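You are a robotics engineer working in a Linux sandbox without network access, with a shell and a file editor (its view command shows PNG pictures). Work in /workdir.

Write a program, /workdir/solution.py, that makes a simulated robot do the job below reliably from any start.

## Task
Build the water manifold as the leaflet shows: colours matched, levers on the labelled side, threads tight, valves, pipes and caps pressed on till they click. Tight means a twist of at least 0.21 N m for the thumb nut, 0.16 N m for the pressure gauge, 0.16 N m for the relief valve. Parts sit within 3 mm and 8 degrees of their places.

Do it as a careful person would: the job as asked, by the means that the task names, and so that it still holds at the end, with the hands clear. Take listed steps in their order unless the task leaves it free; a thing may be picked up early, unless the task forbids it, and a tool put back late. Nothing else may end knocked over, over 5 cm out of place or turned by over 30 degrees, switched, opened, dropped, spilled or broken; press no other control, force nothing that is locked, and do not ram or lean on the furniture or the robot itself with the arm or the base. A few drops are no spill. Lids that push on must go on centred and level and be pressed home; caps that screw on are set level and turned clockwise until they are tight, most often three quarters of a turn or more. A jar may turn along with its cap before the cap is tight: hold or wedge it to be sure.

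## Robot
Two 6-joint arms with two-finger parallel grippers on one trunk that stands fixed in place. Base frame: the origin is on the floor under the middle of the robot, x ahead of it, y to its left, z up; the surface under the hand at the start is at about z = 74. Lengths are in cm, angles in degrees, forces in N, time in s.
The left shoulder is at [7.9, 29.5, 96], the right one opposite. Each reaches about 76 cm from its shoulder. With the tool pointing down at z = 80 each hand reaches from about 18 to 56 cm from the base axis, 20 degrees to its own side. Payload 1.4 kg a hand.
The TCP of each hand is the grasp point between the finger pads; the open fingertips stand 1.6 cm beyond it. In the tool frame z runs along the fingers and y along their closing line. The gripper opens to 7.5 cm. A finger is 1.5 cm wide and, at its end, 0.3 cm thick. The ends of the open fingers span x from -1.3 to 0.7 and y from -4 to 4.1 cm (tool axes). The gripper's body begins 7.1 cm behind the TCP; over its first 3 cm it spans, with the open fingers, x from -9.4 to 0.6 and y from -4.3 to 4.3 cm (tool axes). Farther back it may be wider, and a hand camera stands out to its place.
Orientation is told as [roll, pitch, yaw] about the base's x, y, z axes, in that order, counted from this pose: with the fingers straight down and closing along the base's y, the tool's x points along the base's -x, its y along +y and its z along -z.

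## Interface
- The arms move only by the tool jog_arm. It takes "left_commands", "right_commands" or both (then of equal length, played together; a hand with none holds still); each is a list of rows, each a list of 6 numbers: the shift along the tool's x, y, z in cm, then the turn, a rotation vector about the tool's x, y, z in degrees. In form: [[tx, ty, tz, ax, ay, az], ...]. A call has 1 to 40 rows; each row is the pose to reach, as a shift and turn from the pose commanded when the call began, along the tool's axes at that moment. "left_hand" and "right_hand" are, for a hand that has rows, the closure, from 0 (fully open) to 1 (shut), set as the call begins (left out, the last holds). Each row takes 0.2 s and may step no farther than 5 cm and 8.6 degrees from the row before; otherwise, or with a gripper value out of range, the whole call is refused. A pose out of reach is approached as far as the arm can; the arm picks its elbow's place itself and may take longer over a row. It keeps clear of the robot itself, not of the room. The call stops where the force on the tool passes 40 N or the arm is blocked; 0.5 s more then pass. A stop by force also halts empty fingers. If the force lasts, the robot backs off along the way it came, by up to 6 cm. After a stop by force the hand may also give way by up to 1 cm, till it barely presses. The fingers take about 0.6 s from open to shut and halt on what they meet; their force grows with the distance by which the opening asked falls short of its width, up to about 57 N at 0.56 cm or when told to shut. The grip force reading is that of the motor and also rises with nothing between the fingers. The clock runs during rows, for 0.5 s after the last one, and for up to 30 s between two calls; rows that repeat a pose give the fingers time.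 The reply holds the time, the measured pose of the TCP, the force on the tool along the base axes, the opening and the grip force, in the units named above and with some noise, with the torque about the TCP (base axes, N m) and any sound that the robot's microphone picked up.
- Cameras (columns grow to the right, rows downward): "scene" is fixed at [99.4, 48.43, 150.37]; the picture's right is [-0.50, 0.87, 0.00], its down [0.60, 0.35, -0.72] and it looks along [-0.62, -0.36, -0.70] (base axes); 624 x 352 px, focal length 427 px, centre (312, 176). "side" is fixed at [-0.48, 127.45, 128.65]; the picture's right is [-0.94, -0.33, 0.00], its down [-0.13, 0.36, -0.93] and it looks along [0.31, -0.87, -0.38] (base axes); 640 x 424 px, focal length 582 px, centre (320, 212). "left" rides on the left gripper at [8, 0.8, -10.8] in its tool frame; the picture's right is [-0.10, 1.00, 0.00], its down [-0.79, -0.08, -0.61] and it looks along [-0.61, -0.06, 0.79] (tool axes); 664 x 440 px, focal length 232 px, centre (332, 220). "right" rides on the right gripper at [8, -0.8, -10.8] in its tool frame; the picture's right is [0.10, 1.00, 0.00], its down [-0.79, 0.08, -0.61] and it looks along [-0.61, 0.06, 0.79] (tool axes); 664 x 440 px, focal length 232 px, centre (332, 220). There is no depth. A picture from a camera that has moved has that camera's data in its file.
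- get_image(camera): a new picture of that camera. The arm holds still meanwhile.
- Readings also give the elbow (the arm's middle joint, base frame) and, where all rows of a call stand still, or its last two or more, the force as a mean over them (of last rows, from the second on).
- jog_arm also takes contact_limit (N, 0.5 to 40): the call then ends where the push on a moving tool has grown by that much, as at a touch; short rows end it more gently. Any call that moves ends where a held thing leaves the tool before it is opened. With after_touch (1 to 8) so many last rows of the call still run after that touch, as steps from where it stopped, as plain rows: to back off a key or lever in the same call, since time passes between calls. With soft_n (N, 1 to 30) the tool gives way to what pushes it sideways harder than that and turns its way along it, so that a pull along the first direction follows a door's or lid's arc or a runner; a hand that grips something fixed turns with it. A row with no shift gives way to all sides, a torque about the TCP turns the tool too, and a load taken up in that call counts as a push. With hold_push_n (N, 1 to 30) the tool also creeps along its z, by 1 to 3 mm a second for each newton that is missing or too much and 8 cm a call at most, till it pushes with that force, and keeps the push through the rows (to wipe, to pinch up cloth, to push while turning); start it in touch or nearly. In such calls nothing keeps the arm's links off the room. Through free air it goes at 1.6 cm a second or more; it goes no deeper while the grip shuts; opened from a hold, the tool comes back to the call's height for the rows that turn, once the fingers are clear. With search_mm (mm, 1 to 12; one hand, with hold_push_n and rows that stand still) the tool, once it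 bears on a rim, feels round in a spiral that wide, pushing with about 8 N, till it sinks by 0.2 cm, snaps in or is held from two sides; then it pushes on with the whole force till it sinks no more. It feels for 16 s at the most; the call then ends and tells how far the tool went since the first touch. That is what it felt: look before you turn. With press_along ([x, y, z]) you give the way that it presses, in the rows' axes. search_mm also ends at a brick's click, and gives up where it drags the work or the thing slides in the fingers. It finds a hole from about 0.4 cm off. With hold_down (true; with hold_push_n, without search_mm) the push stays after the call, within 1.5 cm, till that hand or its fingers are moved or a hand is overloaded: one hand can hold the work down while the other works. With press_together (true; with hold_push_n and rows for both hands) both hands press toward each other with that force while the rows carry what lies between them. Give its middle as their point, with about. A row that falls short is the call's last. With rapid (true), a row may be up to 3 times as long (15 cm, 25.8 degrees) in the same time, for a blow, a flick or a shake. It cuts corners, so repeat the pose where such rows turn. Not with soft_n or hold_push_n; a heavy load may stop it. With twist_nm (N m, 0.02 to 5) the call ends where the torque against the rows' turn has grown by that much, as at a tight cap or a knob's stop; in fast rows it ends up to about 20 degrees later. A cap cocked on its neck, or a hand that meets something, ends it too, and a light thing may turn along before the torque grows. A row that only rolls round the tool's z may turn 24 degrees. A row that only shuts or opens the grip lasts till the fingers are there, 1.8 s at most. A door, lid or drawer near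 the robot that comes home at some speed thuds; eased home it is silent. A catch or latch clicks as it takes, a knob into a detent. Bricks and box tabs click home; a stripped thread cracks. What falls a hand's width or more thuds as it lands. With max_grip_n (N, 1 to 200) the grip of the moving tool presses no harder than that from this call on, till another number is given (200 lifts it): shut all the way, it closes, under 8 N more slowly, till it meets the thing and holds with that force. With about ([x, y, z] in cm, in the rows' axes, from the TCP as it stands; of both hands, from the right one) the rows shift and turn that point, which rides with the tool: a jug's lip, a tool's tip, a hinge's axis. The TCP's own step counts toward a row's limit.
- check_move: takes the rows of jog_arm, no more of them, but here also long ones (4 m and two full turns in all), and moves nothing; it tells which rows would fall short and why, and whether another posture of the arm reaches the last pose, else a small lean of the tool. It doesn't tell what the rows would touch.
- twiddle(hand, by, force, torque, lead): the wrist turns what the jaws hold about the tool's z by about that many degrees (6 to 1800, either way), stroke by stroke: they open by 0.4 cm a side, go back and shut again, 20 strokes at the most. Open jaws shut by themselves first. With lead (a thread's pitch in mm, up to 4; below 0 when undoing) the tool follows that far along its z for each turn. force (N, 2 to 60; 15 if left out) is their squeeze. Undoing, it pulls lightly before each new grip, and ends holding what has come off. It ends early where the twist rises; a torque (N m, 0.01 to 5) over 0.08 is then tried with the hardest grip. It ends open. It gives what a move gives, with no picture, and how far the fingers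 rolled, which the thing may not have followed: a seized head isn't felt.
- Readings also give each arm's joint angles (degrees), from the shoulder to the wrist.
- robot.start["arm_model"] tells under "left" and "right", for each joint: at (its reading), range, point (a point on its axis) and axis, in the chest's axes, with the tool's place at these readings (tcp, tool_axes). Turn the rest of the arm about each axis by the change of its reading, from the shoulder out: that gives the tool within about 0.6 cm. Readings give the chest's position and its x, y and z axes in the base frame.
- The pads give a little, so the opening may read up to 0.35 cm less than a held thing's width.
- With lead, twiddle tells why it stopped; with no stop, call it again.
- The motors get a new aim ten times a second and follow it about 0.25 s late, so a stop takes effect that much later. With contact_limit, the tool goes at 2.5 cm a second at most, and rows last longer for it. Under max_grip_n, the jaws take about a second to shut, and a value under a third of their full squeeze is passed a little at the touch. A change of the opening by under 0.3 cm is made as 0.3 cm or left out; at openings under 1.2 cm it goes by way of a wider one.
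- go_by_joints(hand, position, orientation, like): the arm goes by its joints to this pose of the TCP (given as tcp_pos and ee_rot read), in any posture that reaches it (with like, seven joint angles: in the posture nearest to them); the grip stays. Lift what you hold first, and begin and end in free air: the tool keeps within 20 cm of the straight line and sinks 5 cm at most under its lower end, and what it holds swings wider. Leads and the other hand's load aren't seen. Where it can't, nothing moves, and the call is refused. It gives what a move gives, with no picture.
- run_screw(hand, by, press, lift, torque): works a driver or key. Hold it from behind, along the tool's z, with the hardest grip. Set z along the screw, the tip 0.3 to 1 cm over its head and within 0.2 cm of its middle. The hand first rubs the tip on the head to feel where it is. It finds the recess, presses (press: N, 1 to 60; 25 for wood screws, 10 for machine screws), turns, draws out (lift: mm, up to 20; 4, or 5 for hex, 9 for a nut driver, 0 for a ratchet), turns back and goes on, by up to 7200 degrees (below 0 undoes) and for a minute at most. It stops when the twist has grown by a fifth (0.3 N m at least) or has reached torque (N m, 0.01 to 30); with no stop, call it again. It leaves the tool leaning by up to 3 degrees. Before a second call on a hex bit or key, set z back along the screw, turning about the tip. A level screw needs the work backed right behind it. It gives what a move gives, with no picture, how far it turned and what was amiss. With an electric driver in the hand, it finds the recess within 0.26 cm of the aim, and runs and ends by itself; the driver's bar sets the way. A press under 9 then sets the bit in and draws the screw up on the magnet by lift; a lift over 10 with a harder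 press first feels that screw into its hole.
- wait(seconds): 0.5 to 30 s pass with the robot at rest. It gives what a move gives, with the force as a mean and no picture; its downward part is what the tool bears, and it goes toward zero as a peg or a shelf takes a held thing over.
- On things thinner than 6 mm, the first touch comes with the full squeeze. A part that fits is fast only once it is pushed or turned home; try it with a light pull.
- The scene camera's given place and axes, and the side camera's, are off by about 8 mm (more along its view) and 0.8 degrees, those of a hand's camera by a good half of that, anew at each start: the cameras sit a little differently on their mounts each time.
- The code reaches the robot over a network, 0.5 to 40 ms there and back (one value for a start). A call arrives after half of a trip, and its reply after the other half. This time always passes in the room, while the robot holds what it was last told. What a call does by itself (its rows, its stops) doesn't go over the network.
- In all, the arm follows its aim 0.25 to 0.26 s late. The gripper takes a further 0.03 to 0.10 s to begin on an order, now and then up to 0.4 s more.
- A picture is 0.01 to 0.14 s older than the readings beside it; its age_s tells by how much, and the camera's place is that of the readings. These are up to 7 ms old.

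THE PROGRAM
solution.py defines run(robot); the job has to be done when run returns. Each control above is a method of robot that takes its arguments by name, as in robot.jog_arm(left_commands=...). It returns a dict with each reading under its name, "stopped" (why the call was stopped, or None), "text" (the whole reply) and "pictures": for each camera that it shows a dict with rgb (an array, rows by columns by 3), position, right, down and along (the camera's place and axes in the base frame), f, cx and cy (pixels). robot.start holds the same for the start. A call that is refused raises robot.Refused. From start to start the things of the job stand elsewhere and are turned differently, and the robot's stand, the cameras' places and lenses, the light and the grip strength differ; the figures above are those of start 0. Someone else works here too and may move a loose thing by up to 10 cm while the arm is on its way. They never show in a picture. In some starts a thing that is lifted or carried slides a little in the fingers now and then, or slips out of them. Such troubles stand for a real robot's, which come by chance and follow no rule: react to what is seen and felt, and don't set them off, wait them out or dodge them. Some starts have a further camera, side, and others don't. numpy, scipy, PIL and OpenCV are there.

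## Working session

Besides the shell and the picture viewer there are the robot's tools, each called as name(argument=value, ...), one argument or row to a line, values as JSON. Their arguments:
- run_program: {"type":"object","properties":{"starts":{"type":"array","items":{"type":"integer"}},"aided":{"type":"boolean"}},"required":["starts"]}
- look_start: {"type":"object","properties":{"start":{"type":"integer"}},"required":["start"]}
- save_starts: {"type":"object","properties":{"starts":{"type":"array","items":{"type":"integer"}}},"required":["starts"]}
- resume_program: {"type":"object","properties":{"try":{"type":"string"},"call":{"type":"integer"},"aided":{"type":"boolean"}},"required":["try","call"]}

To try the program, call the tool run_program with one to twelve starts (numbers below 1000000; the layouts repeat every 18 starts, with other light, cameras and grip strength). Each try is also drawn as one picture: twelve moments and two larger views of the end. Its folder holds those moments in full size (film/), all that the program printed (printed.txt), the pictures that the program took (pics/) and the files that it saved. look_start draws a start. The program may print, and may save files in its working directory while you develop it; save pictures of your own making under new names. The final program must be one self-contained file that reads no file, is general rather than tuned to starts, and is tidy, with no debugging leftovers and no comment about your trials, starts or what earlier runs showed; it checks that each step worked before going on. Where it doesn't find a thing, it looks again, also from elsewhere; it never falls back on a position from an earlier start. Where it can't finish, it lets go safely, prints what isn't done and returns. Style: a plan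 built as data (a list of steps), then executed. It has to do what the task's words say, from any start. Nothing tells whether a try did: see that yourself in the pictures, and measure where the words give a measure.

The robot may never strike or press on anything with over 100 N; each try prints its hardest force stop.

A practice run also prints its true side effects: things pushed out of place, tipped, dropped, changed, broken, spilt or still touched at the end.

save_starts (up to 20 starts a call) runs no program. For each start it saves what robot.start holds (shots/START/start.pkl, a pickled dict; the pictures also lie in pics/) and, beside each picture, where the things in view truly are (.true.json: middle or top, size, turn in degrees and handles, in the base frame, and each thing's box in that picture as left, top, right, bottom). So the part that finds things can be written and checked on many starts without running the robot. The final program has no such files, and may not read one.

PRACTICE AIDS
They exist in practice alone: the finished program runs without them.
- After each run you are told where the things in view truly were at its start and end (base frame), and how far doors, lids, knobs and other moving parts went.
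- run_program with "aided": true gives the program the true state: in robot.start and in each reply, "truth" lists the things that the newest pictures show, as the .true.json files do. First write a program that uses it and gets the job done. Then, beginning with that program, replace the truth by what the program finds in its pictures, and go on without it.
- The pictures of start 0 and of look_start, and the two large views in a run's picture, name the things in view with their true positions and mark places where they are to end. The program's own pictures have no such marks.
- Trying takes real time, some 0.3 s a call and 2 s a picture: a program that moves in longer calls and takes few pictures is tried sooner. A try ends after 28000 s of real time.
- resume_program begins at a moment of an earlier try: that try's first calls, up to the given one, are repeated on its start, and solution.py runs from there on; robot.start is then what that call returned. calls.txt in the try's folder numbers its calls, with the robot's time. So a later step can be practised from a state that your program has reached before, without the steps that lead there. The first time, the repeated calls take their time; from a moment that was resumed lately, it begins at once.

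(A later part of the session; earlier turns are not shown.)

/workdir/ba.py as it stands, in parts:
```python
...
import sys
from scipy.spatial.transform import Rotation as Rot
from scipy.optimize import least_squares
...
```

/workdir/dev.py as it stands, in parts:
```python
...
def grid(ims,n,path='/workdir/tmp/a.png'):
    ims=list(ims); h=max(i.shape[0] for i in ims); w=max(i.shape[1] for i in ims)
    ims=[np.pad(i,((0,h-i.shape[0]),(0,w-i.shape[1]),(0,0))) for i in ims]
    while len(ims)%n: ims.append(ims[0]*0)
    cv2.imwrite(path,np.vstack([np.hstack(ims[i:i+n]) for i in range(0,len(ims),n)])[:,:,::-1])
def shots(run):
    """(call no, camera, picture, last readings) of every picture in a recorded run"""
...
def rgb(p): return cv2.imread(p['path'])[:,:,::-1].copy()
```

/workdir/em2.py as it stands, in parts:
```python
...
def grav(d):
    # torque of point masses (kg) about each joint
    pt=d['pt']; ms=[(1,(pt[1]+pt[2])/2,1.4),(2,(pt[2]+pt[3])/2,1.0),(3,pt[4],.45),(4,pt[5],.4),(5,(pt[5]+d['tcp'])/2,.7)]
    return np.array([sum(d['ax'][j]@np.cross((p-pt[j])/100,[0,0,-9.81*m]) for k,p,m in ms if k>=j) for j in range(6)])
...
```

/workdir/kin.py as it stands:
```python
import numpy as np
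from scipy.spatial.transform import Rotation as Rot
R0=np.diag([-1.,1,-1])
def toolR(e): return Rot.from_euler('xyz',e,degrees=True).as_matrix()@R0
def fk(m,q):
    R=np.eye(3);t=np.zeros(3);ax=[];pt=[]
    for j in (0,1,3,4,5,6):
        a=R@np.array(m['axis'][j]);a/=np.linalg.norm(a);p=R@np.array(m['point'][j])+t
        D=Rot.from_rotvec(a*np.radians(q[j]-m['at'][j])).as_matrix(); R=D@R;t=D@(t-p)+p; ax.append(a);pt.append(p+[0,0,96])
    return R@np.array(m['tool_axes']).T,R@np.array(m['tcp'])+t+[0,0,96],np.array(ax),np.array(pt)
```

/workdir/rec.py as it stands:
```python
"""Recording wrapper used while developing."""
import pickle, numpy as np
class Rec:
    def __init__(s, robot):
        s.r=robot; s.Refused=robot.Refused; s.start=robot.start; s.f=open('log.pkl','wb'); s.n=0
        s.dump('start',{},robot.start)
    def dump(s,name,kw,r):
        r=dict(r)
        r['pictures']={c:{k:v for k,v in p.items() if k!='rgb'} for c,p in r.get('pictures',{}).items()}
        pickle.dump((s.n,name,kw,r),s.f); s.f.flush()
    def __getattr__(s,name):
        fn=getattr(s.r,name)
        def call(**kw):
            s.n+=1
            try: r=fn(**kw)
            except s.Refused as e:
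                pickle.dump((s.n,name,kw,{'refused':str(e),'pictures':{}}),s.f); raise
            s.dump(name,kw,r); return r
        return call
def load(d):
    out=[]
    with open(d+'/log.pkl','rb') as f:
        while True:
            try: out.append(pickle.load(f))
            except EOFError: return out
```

run_program(
  starts=[0],
)

```text
start 0: the program ran to its end; ended at 63 s after 57 calls; force stops 0; side effects: none; picture: runs/005_start0/film.png
truly, at the start (base frame, cm): mounting plate middle [45.5, 4.0, 76.7], turned -90.0 degrees; manifold bar middle [28.7, 3.0, 76.1], turned -82.0 degrees; spacer sleeve middle [34.3, 53.0, 75.1], turned -124.0 degrees; spacer sleeve middle [39.8, 52.7, 75.1], turned 149.0 degrees; thumb nut middle [31.5, 46.4, 75.2], turned -84.0 degrees; thumb nut middle [29.4, 37.6, 75.2], turned 178.0 degrees; blue lever valve middle [56.5, 39.4, 75.0], turned -8.0 degrees; blue pipe middle [48.5, -25.7, 77.8], turned -90.0 degrees; test cap middle [41.0, -20.1, 75.5], turned -90.0 degrees; red lever valve middle [42.7, 43.4, 75.4], turned 85.0 degrees; red pipe middle [45.1, -47.8, 74.9], turned -139.0 degrees; test cap middle [41.0, -25.7, 75.5], turned -90.0 degrees; white lever valve middle [47.5, 28.1, 76.9], turned -90.0 degrees; white pipe middle [48.5, -20.1, 77.8], turned -90.0 degrees; test cap middle [41.0, -31.3, 75.5], turned -90.0 degrees; green lever valve middle [44.7, 38.4, 75.4], turned -9.0 degrees
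truly, at the end (base frame, cm): mounting plate middle [45.5, 4.0, 76.7], turned -90.0 degrees; manifold bar middle [28.7, 3.0, 76.1], turned -82.0 degrees; spacer sleeve middle [34.3, 53.0, 75.1], turned -124.0 degrees; spacer sleeve middle [39.8, 52.7, 75.1], turned 149.0 degrees; thumb nut middle [31.5, 46.4, 75.2], turned -84.0 degrees; thumb nut middle [29.4, 37.6, 75.2], turned 178.0 degrees; blue lever valve middle [56.5, 39.4, 75.0], turned -8.0 degrees; blue pipe middle [48.5, -25.7, 77.8], turned -90.0 degrees; test cap middle [41.0, -20.1, 75.5], turned -90.0 degrees; red lever valve middle [42.7, 43.4, 75.4], turned 85.0 degrees; red pipe middle [45.1, -47.8, 74.9], turned -139.0 degrees; test cap middle [41.0, -25.7, 75.5], turned -90.0 degrees; white lever valve middle [47.5, 28.1, 76.9], turned -90.0 degrees; white pipe middle [48.5, -20.1, 77.8], turned -90.0 degrees; test cap middle [41.0, -31.3, 75.5], turned -90.0 degrees; green lever valve middle [44.7, 38.4, 75.4], turned -9.0 degrees
, 1.4] 16.7
ax1 1 [-0.07 -0.15 -0.05] [0.1, 0.1, 0.1] [-1.8, 0.2, -0.1] 17.4
ax1 1 [ 0.   -0.19 -0.03] [0.1, -0.1, 0.1] [6.2, -2.7, 0.6] 18.2
ax1 -1 [-0.04 -0.12 -0.06] [0.1, 0.0, 0.0] [-0.3, 0.0, -0.4] 18.9
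ax1 -1 [-0.07 -0.01 -0.03] [0.1, 0.0, 0.0] [-1.5, -0.8, -0.9] 19.6
ax1 -1 [-0.07  0.03 -0.06] [0.1, 0.0, -0.1] [-0.4, -0.2, -0.3] 20.3
ax1 -1 [-0.01  0.01  0.01] [0.1, -0.2, -0.1] [1.5, -0.2, 0.9] 21.0
ax1 -1 [-0.01  0.13  0.  ] [0.1, -0.1, -0.1] [-0.9, 0.2, 0.3] 21.7
ax1 -1 [-0.07  0.11 -0.01] [0.1, -0.1, -0.1] [-1.2, 0.2, -0.5] 22.4
ax1 1 [-0.04  0.08 -0.01] [0.1, -0.1, 0.0] [-1.2, -0.3, -0.6] 23.1
ax1 1 [-0.04 -0.02 -0.01] [0.1, -0.1, 0.0] [-0.3, 1.0, 0.0] 23.9
ax2 1 [0.02 0.05 0.06] [0.0, -0.2, 0.1] [7.0, -2.8, 0.7] 24.7
ax2 1 [-0.07 -0.04  0.11] [0.1, -0.1, 0.0] [3.9, -1.9, 1.2] 25.4
ax2 1 [-0.03  0.02  0.1 ] [0.1, -0.1, 0.0] [-1.7, 1.0, 1.6] 26.1
ax2 1 [0.04 0.07 0.17] [0.0, -0.2, 0.1] [0.2, -0.1, 0.8] 26.8
ax2 -1 [-0.03  0.    0.09] [0.0, -0.2, 0.0] [-1.6, 1.4, -0.5] 27.5
ax2 -1 [-0.05  0.02  0.03] [0.1, -0.1, 0.0] [-4.6, 2.3, -1.4] 28.2
ax2 -1 [0.04 0.03 0.07] [0.0, -0.3, 0.1] [4.6, -2.1, 0.7] 28.9
ax2 -1 [-0.05  0.   -0.03] [0.1, -0.1, 0.0] [-2.2, 1.1, 0.0] 29.6
ax2 -1 [-0.05 -0.02 -0.13] [0.1, -0.1, 0.0] [-0.6, 0.7, 0.0] 30.4
ax2 -1 [-0.1  -0.01 -0.19] [0.1, 0.0, 0.0] [-1.8, -0.1, -1.3] 31.1
ax2 1 [ 0.02 -0.03  0.05] [0.0, -0.1, 0.0] [-3.1, 0.9, -1.3] 31.8
ax2 1 [ 0.05 -0.03  0.15] [0.0, -0.2, 0.0] [-0.7, 0.7, -1.2] 32.5
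plain [ 0.22 -0.06  0.35] [-0.1, -0.4, -0.1] [2.9, -1.3, 0.2] 33.4
plain [0.01 0.27 0.06] [0.1, 0.1, -0.1] [-4.6, 3.2, 0.9] 34.3
plain [-0.04 -0.02 -0.08] [0.1, 0.2, 0.0] [4.8, -3.3, -0.4] 35.2
plain [-0.21  0.02  0.02] [-0.1, -0.3, -0.1] [-6.2, 3.0, 0.6] 36.2
hold [-0.24  0.01  0.23] [-0.1, -0.3, 0.1] [-3.0, 0.8, 0.0] 38.1
hold [ 0.06  0.2  -0.02] [-0.2, -0.4, 0.0] [1.7, -0.1, 1.1] 40.0
hold [ 0.03 -0.06 -0.35] [0.2, 0.3, 0.1] [3.9, -1.7, 1.9] 42.0
hold [ 0.09  0.07 -0.16] [0.2, 0.4, -0.1] [2.3, -0.6, 1.3] 43.9
slow [ 0.18  0.04 -0.14] [0.1, 0.2, -0.1] [2.2, -0.9, -0.7] 45.8
slow [0.1  0.09 0.11] [-0.1, -0.3, 0.0] [-6.2, 3.0, -0.5] 47.7
slow [-0.15 -0.11  0.05] [-0.2, -0.4, 0.0] [-4.3, 1.6, -0.4] 49.6
slow [ 0.03  0.01 -0.33] [0.2, 0.4, -0.1] [-0.1, -0.4, 0.2] 51.5
dither [-0.1  -0.   -0.21] [0.1, 0.2, -0.1] [2.3, -1.5, 0.2] 54.4
dither [-0.23 -0.01 -0.09] [0.1, 0.2, 0.0] [-1.0, 0.2, -1.0] 57.3
dither [-0.06 -0.07  0.15] [0.0, 0.0, 0.0] [-1.7, 1.0, -0.5] 60.2
dither [ 0.01 -0.03  0.08] [0.0, -0.1, -0.1] [0.9, 0.5, 0.3] 63.2
```

```bash
cd /workdir; cat $(ls -d runs/* | tail -1)/printed.txt
```

```text
gbj [-0.2   0.16  0.03] [0.1, 0.0, -0.1] [-5.2, 2.1, -0.9] 2.3
wait [-0.06  0.08  0.07] [0.0, -0.2, -0.2] [-1.8, 2.4, -1.3] 3.8
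wait [-0.06  0.08  0.07] [0.0, -0.2, -0.2] [-1.4, 0.5, -0.2] 5.3
wait [-0.05  0.07  0.07] [0.0, -0.2, -0.2] [-3.1, 1.1, -0.3] 6.8
ax0 1 [0.06 0.05 0.08] [0.0, -0.3, -0.2] [0.6, -0.9, 0.6] 7.5
ax0 1 [-0.01  0.1  -0.02] [0.1, 0.0, -0.1] [2.2, -0.9, 0.3] 8.2
ax0 1 [-0.09  0.12 -0.18] [0.2, 0.3, -0.1] [-3.4, 1.3, -0.8] 8.9
ax0 1 [-0.07  0.1  -0.11] [0.2, 0.2, -0.1] [1.9, -0.7, -0.1] 9.6
ax0 -1 [-0.19  0.06 -0.1 ] [0.2, 0.2, -0.1] [-1.9, 1.3, -1.4] 10.3
ax0 -1 [-0.19  0.04 -0.04] [0.1, 0.0, -0.1] [-1.6, 0.3, -0.6] 11.1
ax0 -1 [-0.02 -0.02  0.18] [0.0, -0.4, 0.0] [-1.8, -0.1, -1.6] 11.8
ax0 -1 [-0.05 -0.06  0.14] [0.0, -0.2, 0.0] [2.3, -1.4, -1.3] 12.5
ax0 -1 [-0.07 -0.03  0.11] [0.0, -0.3, 0.0] [-2.7, 0.6, -1.3] 13.2
ax0 -1 [-0.11 -0.04  0.12] [0.0, -0.3, 0.1] [-2.9, 2.0, 0.1] 13.9
ax0 1 [ 0.01 -0.04  0.12] [-0.1, -0.4, 0.1] [0.2, -0.4, 0.3] 14.6
ax0 1 [ 0.08 -0.07  0.13] [0.0, -0.4, 0.0] [0.7, 0.0, 0.5] 15.3
ax1 1 [ 0.09 -0.12  0.12] [0.0, -0.4, 0.1] [0.5, -0.3, 0.1] 16.0
ax1 1 [-0.01 -0.16  0.03] [0.1, -0.2, 0.1] [5.1, -1.2, 1.4] 16.7
ax1 1 [-0.07 -0.15 -0.05] [0.1, 0.1, 0.1] [-1.8, 0.2, -0.1] 17.4
ax1 1 [ 0.   -0.19 -0.03] [0.1, -0.1, 0.1] [6.2, -2.7, 0.6] 18.2
ax1 -1 [-0.04 -0.12 -0.06] [0.1, 0.0, 0.0] [-0.3, 0.0, -0.4] 18.9
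ax1 -1 [-0.07 -0.01 -0.03] [0.1, 0.0, 0.0] [-1.5, -0.8, -0.9] 19.6
ax1 -1 [-0.07  0.03 -0.06] [0.1, 0.0, -0.1] [-0.4, -0.2, -0.3] 20.3
ax1 -1 [-0.01  0.01  0.01] [0.1, -0.2, -0.1] [1.5, -0.2, 0.9] 21.0
ax1 -1 [-0.01  0.13  0.  ] [0.1, -0.1, -0.1] [-0.9, 0.2, 0.3] 21.7
ax1 -1 [-0.07  0.11 -0.01] [0.1, -0.1, -0.1] [-1.2, 0.2, -0.5] 22.4
ax1 1 [-0.04  0.08 -0.01] [0.1, -0.1, 0.0] [-1.2, -0.3, -0.6] 23.1
ax1 1 [-0.04 -0.02 -0.01] [0.1, -0.1, 0.0] [-0.3, 1.0, 0.0] 23.9
ax2 1 [0.02 0.05 0.06] [0.0, -0.2, 0.1] [7.0, -2.8, 0.7] 24.7
ax2 1 [-0.07 -0.04  0.11] [0.1, -0.1, 0.0] [3.9, -1.9, 1.2] 25.4
ax2 1 [-0.03  0.02  0.1 ] [0.1, -0.1, 0.0] [-1.7, 1.0, 1.6] 26.1
ax2 1 [0.04 0.07 0.17] [0.0, -0.2, 0.1] [0.2, -0.1, 0.8] 26.8
ax2 -1 [-0.03  0.    0.09] [0.0, -0.2, 0.0] [-1.6, 1.4, -0.5] 27.5
ax2 -1 [-0.05  0.02  0.03] [0.1, -0.1, 0.0] [-4.6, 2.3, -1.4] 28.2
ax2 -1 [0.04 0.03 0.07] [0.0, -0.3, 0.1] [4.6, -2.1, 0.7] 28.9
ax2 -1 [-0.05  0.   -0.03] [0.1, -0.1, 0.0] [-2.2, 1.1, 0.0] 29.6
ax2 -1 [-0.05 -0.02 -0.13] [0.1, -0.1, 0.0] [-0.6, 0.7, 0.0] 30.4
ax2 -1 [-0.1  -0.01 -0.19] [0.1, 0.0, 0.0] [-1.8, -0.1, -1.3] 31.1
ax2 1 [ 0.02 -0.03  0.05] [0.0, -0.1, 0.0] [-3.1, 0.9, -1.3] 31.8
ax2 1 [ 0.05 -0.03  0.15] [0.0, -0.2, 0.0] [-0.7, 0.7, -1.2] 32.5
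plain [ 0.22 -0.06  0.35] [-0.1, -0.4, -0.1] [2.9, -1.3, 0.2] 33.4
plain [0.01 0.27 0.06] [0.1, 0.1, -0.1] [-4.6, 3.2, 0.9] 34.3
plain [-0.04 -0.02 -0.08] [0.1, 0.2, 0.0] [4.8, -3.3, -0.4] 35.2
plain [-0.21  0.02  0.02] [-0.1, -0.3, -0.1] [-6.2, 3.0, 0.6] 36.2
hold [-0.24  0.01  0.23] [-0.1, -0.3, 0.1] [-3.0, 0.8, 0.0] 38.1
hold [ 0.06  0.2  -0.02] [-0.2, -0.4, 0.0] [1.7, -0.1, 1.1] 40.0
hold [ 0.03 -0.06 -0.35] [0.2, 0.3, 0.1] [3.9, -1.7, 1.9] 42.0
hold [ 0.09  0.07 -0.16] [0.2, 0.4, -0.1] [2.3, -0.6, 1.3] 43.9
slow [ 0.18  0.04 -0.14] [0.1, 0.2, -0.1] [2.2, -0.9, -0.7] 45.8
slow [0.1  0.09 0.11] [-0.1, -0.3, 0.0] [-6.2, 3.0, -0.5] 47.7
slow [-0.15 -0.11  0.05] [-0.2, -0.4, 0.0] [-4.3, 1.6, -0.4] 49.6
slow [ 0.03  0.01 -0.33] [0.2, 0.4, -0.1] [-0.1, -0.4, 0.2] 51.5
dither [-0.1  -0.   -0.21] [0.1, 0.2, -0.1] [2.3, -1.5, 0.2] 54.4
dither [-0.23 -0.01 -0.09] [0.1, 0.2, 0.0] [-1.0, 0.2, -1.0] 57.3
dither [-0.06 -0.07  0.15] [0.0, 0.0, 0.0] [-1.7, 1.0, -0.5] 60.2
dither [ 0.01 -0.03  0.08] [0.0, -0.1, -0.1] [0.9, 0.5, 0.3] 63.2
```

```bash
cd /workdir; python3 - <<'E'
from dev import *
from kin import *
import pickle
np.set_printoptions(precision=2,suppress=True,linewidth=170)
S=[s for s in shots('runs/004_start0') if s[1]=='right'][-6:]
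print([s[3]['right_width'] for s in S])
ims=[cv2.resize(np.uint8(255*(rgb(s[2])[160:350,120:540]/255)**.7),None,fx=2.2,fy=2.2,interpolation=cv2.INTER_CUBIC) for s in (S[0],S[2],S[3],S[4])]
grid(ims,2)
for s in range(0,18,3):
    d=pickle.load(open(f'shots/{s}/start.pkl','rb'))
    for h in('left','right'):
        R=toolR(d[h+'_ee_rot']);p=d['pictures'][h]; print(s,h,R.T@(p['position']-d[h+'_tcp_pos']),R.T@p['along'],p['f'],p['rgb'].shape,d[h+'_tcp_pos'],d[h+'_ee_rot'],d['chest position'])
E
```

```text
[7.5, 5.6, 3.8, 1.9, 0.0, 7.5]
0 left [  7.96   0.82 -10.8 ] [-0.61 -0.06  0.79] 232.4 (440, 664, 3) [32.91, 21.9, 95.7] [0.2, -0.2, 0.0] [-0.0, 0.01, 96.0]
0 right [  7.96  -0.68 -10.72] [-0.61  0.06  0.79] 232.4 (440, 664, 3) [32.27, -8.74, 95.71] [-0.1, -0.3, 0.2] [-0.0, 0.01, 96.0]
3 left [  7.97   0.78 -10.75] [-0.61 -0.06  0.79] 232.4 (440, 664, 3) [27.05, 4.23, 95.8] [0.0, -0.3, -0.2] [-0.02, -0.02, 95.99]
3 right [  7.94  -0.68 -10.72] [-0.61  0.06  0.79] 232.4 (440, 664, 3) [36.87, -24.11, 95.69] [0.3, 0.1, 0.0] [-0.02, -0.02, 95.99]
6 left [  7.96   0.77 -10.77] [-0.61 -0.06  0.79] 232.4 (440, 664, 3) [32.8, 35.87, 97.89] [-0.3, -0.1, -0.5] [-0.02, -0.02, 96.02]
6 right [  8.07  -0.7  -10.73] [-0.61  0.06  0.79] 232.4 (440, 664, 3) [30.33, -38.51, 95.2] [-0.6, 0.4, 0.0] [-0.02, -0.02, 96.02]
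9 left [  7.96   0.79 -10.77] [-0.61 -0.06  0.79] 232.4 (440, 664, 3) [26.01, 7.9, 99.16] [-0.6, 0.2, -0.3] [-0.02, 0.01, 96.01]
9 right [  7.83  -0.72 -10.71] [-0.61  0.06  0.79] 232.4 (440, 664, 3) [28.32, -17.63, 101.76] [0.3, 0.0, 0.0] [-0.02, 0.01, 96.01]
12 left [  7.98   0.79 -10.76] [-0.61 -0.06  0.79] 232.4 (440, 664, 3) [32.69, 22.17, 95.72] [0.0, -0.2, -0.2] [-0.0, 0.01, 95.99]
12 right [  8.07  -0.75 -10.72] [-0.61  0.06  0.79] 232.4 (440, 664, 3) [31.95, -8.48, 95.76] [-0.4, 0.8, 0.3] [-0.0, 0.01, 95.99]
15 left [  7.98   0.77 -10.77] [-0.61 -0.06  0.79] 232.4 (440, 664, 3) [34.58, 19.2, 95.76] [0.1, -0.1, 0.0] [-0.0, 0.01, 96.0]
15 right [  7.93  -0.89 -10.73] [-0.61  0.06  0.79] 232.4 (440, 664, 3) [27.0, -45.62, 95.64] [-0.8, -0.1, -0.2] [-0.0, 0.01, 96.0]
```

View /workdir/tmp/a.png

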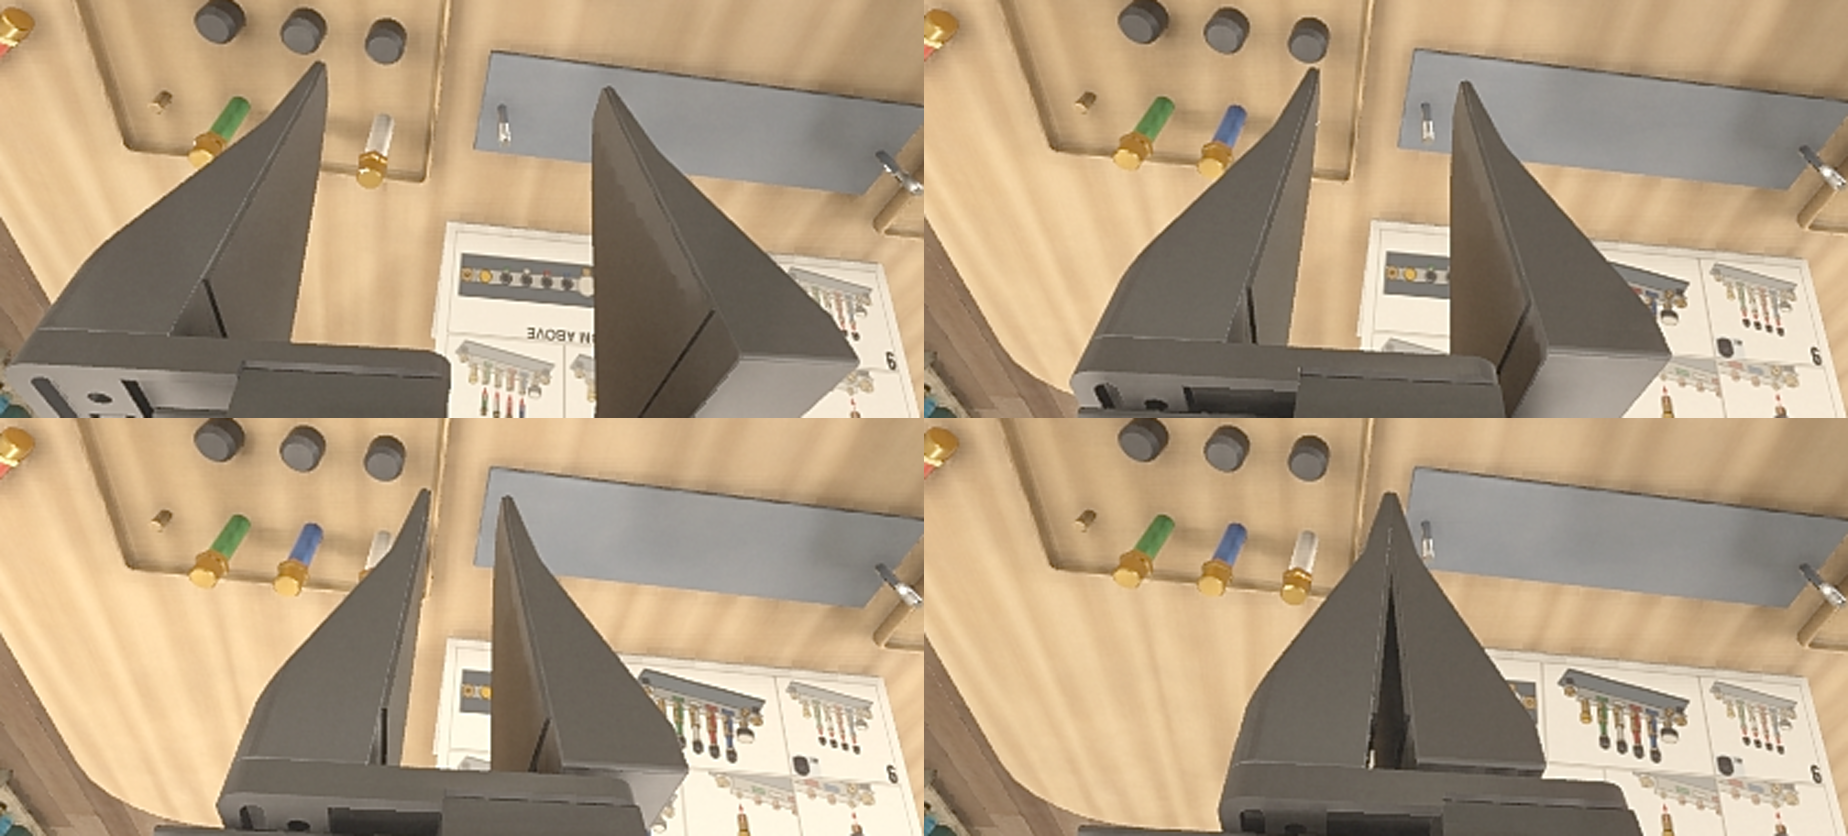

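```bash
cd /workdir
mkdir -p src; cat > src/10_geometry.py <<'E'
"""Builds the water manifold with both arms.

Lengths are in cm, angles in radians unless a name says otherwise, poses are 4 x 4 matrices.
Each arm is calibrated against the mounting plate with its own hand camera; parts are found
and measured by fitting simple solid models to the pictures. The job itself is the list PLAN.
"""
import math
from dataclasses import dataclass, field

import cv2
import numpy as np
from scipy import ndimage
from scipy.spatial.transform import Rotation

X, Y, Z = np.eye(3)
DEG = math.pi / 180
TABLE = 74.0
TOOL_DOWN = np.diag([-1.0, 1.0, -1.0])


class Trouble(Exception):
    """A step did not work out."""


# ---------------------------------------------------------------- geometry

def unit(v):
    return v / (np.linalg.norm(v, axis=-1, keepdims=True) + 1e-12)


def size(v):
    return float(np.linalg.norm(v))


def cross(a, b):
    return np.array([a[1] * b[2] - a[2] * b[1], a[2] * b[0] - a[0] * b[2], a[0] * b[1] - a[1] * b[0]])


def turn(rotvec):
    return cv2.Rodrigues(np.asarray(rotvec, float))[0]


def rotvec_of(rotation):
    return Rotation.from_matrix(rotation).as_rotvec()


def wrap(angle):
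    return (angle + math.pi) % (2 * math.pi) - math.pi


def angle_about(axis, a, b):
    return math.atan2(axis @ cross(a, b), a @ b - (a @ axis) * (b @ axis))


def angle_between(a, b):
    return math.atan2(size(cross(a, b)), a @ b)


def pose(position=(0, 0, 0), rotation=None):
    result = np.eye(4)
    result[:3, 3] = position
    if rotation is not None:
        result[:3, :3] = rotation
    return result


def inverse(frame):
    back = frame[:3, :3].T
    return pose(-back @ frame[:3, 3], back)


def apply(frame, points):
    return np.asarray(points, float) @ frame[:3, :3].T + frame[:3, 3]


def swing(rotvec, pivot):
    """The rigid motion that turns about a point."""
    rotation = turn(rotvec)
    return pose(pivot - rotation @ pivot, rotation)


def shifted(frame, shift):
    return pose(shift) @ frame


def nudged(frame, twist):
    """The frame turned about its own origin by twist[:3] and shifted by twist[3:], in outer axes."""
    return pose(frame[:3, 3] + twist[3:], turn(twist[:3]) @ frame[:3, :3])


def twist_between(start, end):
    return np.r_[rotvec_of(end[:3, :3] @ start[:3, :3].T), end[:3, 3] - start[:3, 3]]


def heading(frame):
    return math.atan2(frame[1, 0], frame[0, 0])


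def tool_pose(position, yaw=0.0, pitch=0.0, roll=0.0):
    """A pose of the tool; with all angles zero the fingers point down and close along y."""
    return pose(position, turn(yaw * Z) @ turn(pitch * Y) @ turn(roll * X) @ TOOL_DOWN)


E
cat > src/20_solids.py <<'E'
# ---------------------------------------------------------------- solid models

WOOD, BRASS, BLACK, RED, GREEN, BLUE, WHITE, GREY, STEEL = range(9)


class Solid:
    """A convex piece of a thing, in the thing's own axes."""

    def __init__(self, corners, colour):
        hull = ConvexHull(corners)
        self.corners = np.asarray(corners, float)[hull.vertices]
        self.planes = np.unique(hull.equations.round(6), axis=0)
        self.centre = self.corners.mean(0)
        self.reach = np.linalg.norm(self.corners - self.centre, axis=1).max()
        self.colour = colour

    def entry(self, origin, rays):
        """How far along each ray it enters the solid; infinite where it misses."""
        slope = rays @ self.planes[:, :3].T
        with np.errstate(divide="ignore", invalid="ignore"):
            meets = -(self.planes[:, :3] @ origin + self.planes[:, 3]) / slope
        near = np.where(slope < 0, meets, -np.inf).max(1)
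        far = np.where(slope > 0, meets, np.inf).min(1)
        return np.where((near < far) & (near > 0), near, np.inf)

    def distance(self, points):
        """A lower bound of the distance to the solid, below zero inside."""
        return (points @ self.planes[:, :3].T + self.planes[:, 3]).max(1)


def lathe(colour, *rings, sides=24, phase=0.0, at=None):
    """A solid of revolution about z from (diameter, height) rings; few sides give a prism."""
    angles = phase + np.arange(sides) * 2 * math.pi / sides
    grow = 2 / (1 + math.cos(math.pi / sides)) if sides > 8 else 1.0
    corners = np.vstack([np.c_[np.cos(angles) * grow * d / 2, np.sin(angles) * grow * d / 2, np.full(sides, z)]
                         for d, z in rings])
    return Solid(corners if at is None else apply(at, corners), colour)


def box(colour, xs, ys, zs):
    return Solid([(x, y, z) for x in xs for y in ys for z in zs], colour)


def cast(bodies, origin, rays):
    """Distance and colour of what each ray meets first among (solids, pose) pairs."""
    depth, colour = np.full(len(rays), np.inf), np.full(len(rays), WOOD)
    for solids, frame in bodies:
        start, local = apply(inverse(frame), origin), rays @ frame[:3, :3]
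        for solid in solids:
            towards = solid.centre - start
            near = np.flatnonzero(towards @ towards - (local @ towards) ** 2 < solid.reach ** 2)
            if len(near):
                meets = solid.entry(start, local[near])
                first = meets < depth[near]
                depth[near[first]], colour[near[first]] = meets[first], solid.colour
    return depth, colour


E
sed -i 's/^from scipy.spatial.transform import Rotation/from scipy.spatial import ConvexHull\nfrom scipy.spatial.transform import Rotation/' src/10_geometry.py
cat > src/40_arm.py <<'E'
# ---------------------------------------------------------------- arm geometry and calibration

class Chain:
    """Forward and inverse kinematics of one arm as its motors tell them."""

    JOINTS = [0, 1, 3, 4, 5, 6]
    MASSES = np.array([0.0, 1.4, 1.0, 0.45, 0.4, 0.7])

    def __init__(self, model, chest):
        def of(key):
            return np.array(model[key], float)[self.JOINTS]
        self.rest, self.limits = of("at") * DEG, of("range") * DEG
        self.points, self.axes = of("point") + chest, unit(of("axis"))
        self.tool = pose(np.array(model["tcp"]) + chest, turn(rotvec_of(np.array(model["tool_axes"]).T)))
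        self.wrist = self.points[4] + self.axes[4] * (self.axes[4] @ (self.points[5] - self.points[4]))
        self.wrist_in_tool = apply(inverse(self.tool), self.wrist)

    def forward(self, joints):
        """The tool's pose, and each joint's axis and a point on it."""
        frame, axes, points = np.eye(4), [], []
        for axis, point, angle in zip(self.axes, self.points, joints - self.rest):
            axes.append(frame[:3, :3] @ axis)
            points.append(frame[:3, :3] @ point + frame[:3, 3])
            frame = frame @ swing(axis * angle, point)
        return frame @ self.tool, np.array(axes), np.array(points)

    def weight_torques(self, tool, axes, points):
        ends = np.vstack([points[1:], tool[:3, 3]])
        centres = np.vstack([(points[:3] + ends[:3]) / 2, ends[3:5], (points[5] + ends[5]) / 2])
        moments = np.cumsum((self.MASSES[:, None] * centres)[::-1], 0)[::-1]
        levers = moments - np.cumsum(self.MASSES[::-1])[::-1, None] * points
        return 0.0981 * (axes[:, 1] * levers[:, 0] - axes[:, 0] * levers[:, 1])

    def backward(self, tool):
        """Joint angles for a pose, elbow up; None where the arm is too short."""
        axes, points = self.axes, self.points
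        pitch = axes[1]
        base = angle_about(axes[0], self.wrist - points[0], apply(tool, self.wrist_in_tool) - points[0])
        flat = swing(-base * axes[0], points[0]) @ tool
        change = flat[:3, :3] @ self.tool[:3, :3].T
        roll_axis = change @ axes[5]
        side_axis = cross(pitch, roll_axis) * np.sign(cross(pitch, axes[5]) @ axes[4])
        bend = angle_about(pitch, axes[4], side_axis)
        bent = turn(bend * pitch)
        span = apply(flat, self.wrist_in_tool) + bent @ (points[3] - self.wrist) - points[1]
        upper, lower = points[2] - points[1], points[3] - points[2]
        cosine = (span @ span - upper @ upper - lower @ lower) / (2 * size(upper) * size(lower))
        if abs(cosine) >= 1:
            return None
        elbow = math.acos(cosine) - angle_about(pitch, upper, lower)
        shoulder = angle_about(pitch, upper + turn(elbow * pitch) @ lower, span)
        side = angle_about(bent @ axes[4], bent @ axes[5], roll_axis)
        roll = angle_about(roll_axis, bent @ turn(side * axes[4]) @ axes[4], change @ axes[4])
        return wrap(self.rest + [base, shoulder, elbow, bend - shoulder - elbow, side, roll])

    def margin(self, joints):
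        return min((joints - self.limits[:, 0]).min(), (self.limits[:, 1] - joints).min())


class Calibration:
    """Where the hand camera truly is, given what the motors tell.

    The unknowns are the pose of the arm's foot, the joints' zero errors, their sag under weight and the
    camera's pose on the last link. They are fitted to the views of the mounting plate.
    """

    PRIOR = np.r_[0, -1.0 * DEG, 0, 0, 0, -0.4, np.zeros(4), np.array([0, 0.1, 0.4, 1.5]) * DEG, np.zeros(6)]
    SPREAD = np.r_[np.array([0.6, 0.8, 1.0]) * DEG, 1.2, 1.2, 0.6, np.array([1.2, 1.0, 2.5, 2.5]) * DEG,
                   np.array([0.05, 0.08, 0.2, 0.6]) * DEG, np.array([0.6, 0.6, 4.0]) * DEG, 0.6, 0.6, 0.6]
    JITTER = np.array([0.09, 0.03, 0.03, 0.04, 0.04, 0.04]) * DEG
    PLAY = 0.11 * DEG

    def __init__(self, chain):
        self.chain, self.values, self.views = chain, self.PRIOR.copy(), []
        self.covariance = np.diag(self.SPREAD ** 2)

    def arm_error(self, joints, slack=0.0):
        """The rigid motion from the told pose of the last link to the true one."""
        values = self.values
        told, axes, points = self.chain.forward(joints)
        sag = self.chain.weight_torques(told, axes, points)[1:5] * values[10:14]
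        true = self.chain.forward(joints + np.r_[slack, values[6:10] + sag, 0])[0]
        return pose(values[3:6]) @ swing(values[:3], self.chain.points[0]) @ true @ inverse(told)

    def mount_error(self, told_lens):
        """The camera's true pose in the told axes of the tool."""
        return nudged(told_lens, self.values[14:])

    def camera(self, joints, slack, told_tool, told_lens):
        return self.arm_error(joints, slack) @ told_tool @ self.mount_error(told_lens)

    def sensitivity(self, joints, camera):
        """The camera's twist for each unknown, and the covariance that the joints' play adds."""
        tool, axes, points = self.chain.forward(joints)
        at, none = camera[:3, 3], np.zeros((3, 3))
        by_joint = np.c_[axes, np.cross(axes, at - points)]
        weights = self.chain.weight_torques(tool, axes, points)[1:5, None]
        rows = np.vstack([np.c_[np.eye(3), np.cross(np.eye(3), at - points[0])], np.c_[none, np.eye(3)],
                          by_joint[1:5], by_joint[1:5] * weights,
                          np.c_[tool[:3, :3].T, none], np.c_[none, tool[:3, :3].T]])
        play = by_joint.T @ np.diag(self.JITTER ** 2) @ by_joint
        return rows.T, play + np.diag([0.03 * DEG] * 3 + [0.02] * 3) ** 2

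    def uncertainty(self, joints, camera):
        slopes, play = self.sensitivity(joints, camera)
        return slopes @ self.covariance @ slopes.T + play

    def learn(self, told, camera, information):
        """Adds a measured camera pose and fits the unknowns anew."""
        slopes, play = self.sensitivity(told[0], camera)
        weight = np.linalg.inv(np.linalg.inv(information + 1e-3 * np.eye(6)) + play)
        self.views.append((told, camera, slopes, weight))
        for _ in range(3):
            normal = np.diag(self.SPREAD ** -2.0)
            pull = normal @ (self.PRIOR - self.values)
            for view, seen, slopes, weight in self.views:
                miss = twist_between(self.camera(*view), seen)
                trust = 1.0 if seen is camera and _ == 0 else 1 / (1 + miss @ weight @ miss / 40)
                normal = normal + trust * slopes.T @ weight @ slopes
                pull = pull + trust * slopes.T @ weight @ miss
            self.covariance = np.linalg.inv(normal)
            self.values = self.values + self.covariance @ pull


E
cat > build.sh <<'E'
#!/bin/bash
cd /workdir; cat src/*.py > sol.py; python3 -m py_compile sol.py
E
chmod +x build.sh; ./build.sh; python3 - <<'E'
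from sol import *
import rec, em2, time
np.set_printoptions(precision=2,suppress=True,linewidth=170)
L=rec.load('runs/004_start1')
for h in('left','right'):
    ch=Chain(L[0][3]['arm_model'][h],np.array([0,0,96.])); E=[]
    t=time.time()
    for n,name,kw,r in L:
        if 'left_tcp_pos' in r:
            q=np.array(r[h+'_joint angles'])[ch.JOINTS]*DEG; E.append((ch.backward(ch.forward(q)[0])-q)/DEG)
    print(np.abs(E).max(0),(time.time()-t)/len(E))
print(ch.weight_torques(*ch.forward(q)))
T,a,p=ch.forward(q); print(em2.grav(dict(pt=p,ax=a,tcp=T[:3,3])))
# mean told lens
for h in('left','right'):
    M=[]
    from dev import shots
    for n,cam,p,r in shots('runs/004_start1'):
        if cam==h and n>0:
            T=pose(r[h+'_tcp_pos'],Rotation.from_euler('xyz',r[h+'_ee_rot'],degrees=True).as_matrix()@TOOL_DOWN)
            C=inverse(T)@pose(p['position'],np.c_[p['right'],p['down'],p['along']]); M.append(np.r_[C[:3,3],rotvec_of(C[:3,:3])/DEG])
    print(np.median(M,0).round(3),np.std(M,0),np.max(np.abs(M-np.median(M,0)),0))
E
```

```text
[0.01 0.02 0.03 0.01 0.   0.01] 0.00020625287836248225
[0.   0.01 0.03 0.01 0.   0.  ] 0.00017503478310324928
[0.   7.22 5.11 0.04 0.06 0.  ]
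[0.   7.22 5.11 0.04 0.06 0.  ]
[  7.98   0.77 -10.77 -28.54 -31.38  91.67] [0.02 0.02 0.01 0.06 0.05 0.04] [0.05 0.06 0.03 0.18 0.12 0.1 ]
[  7.96  -0.86 -10.71 -30.64 -27.74  80.98] [0.05 0.03 0.03 0.04 0.05 0.03] [0.11 0.08 0.07 0.15 0.15 0.08]
```

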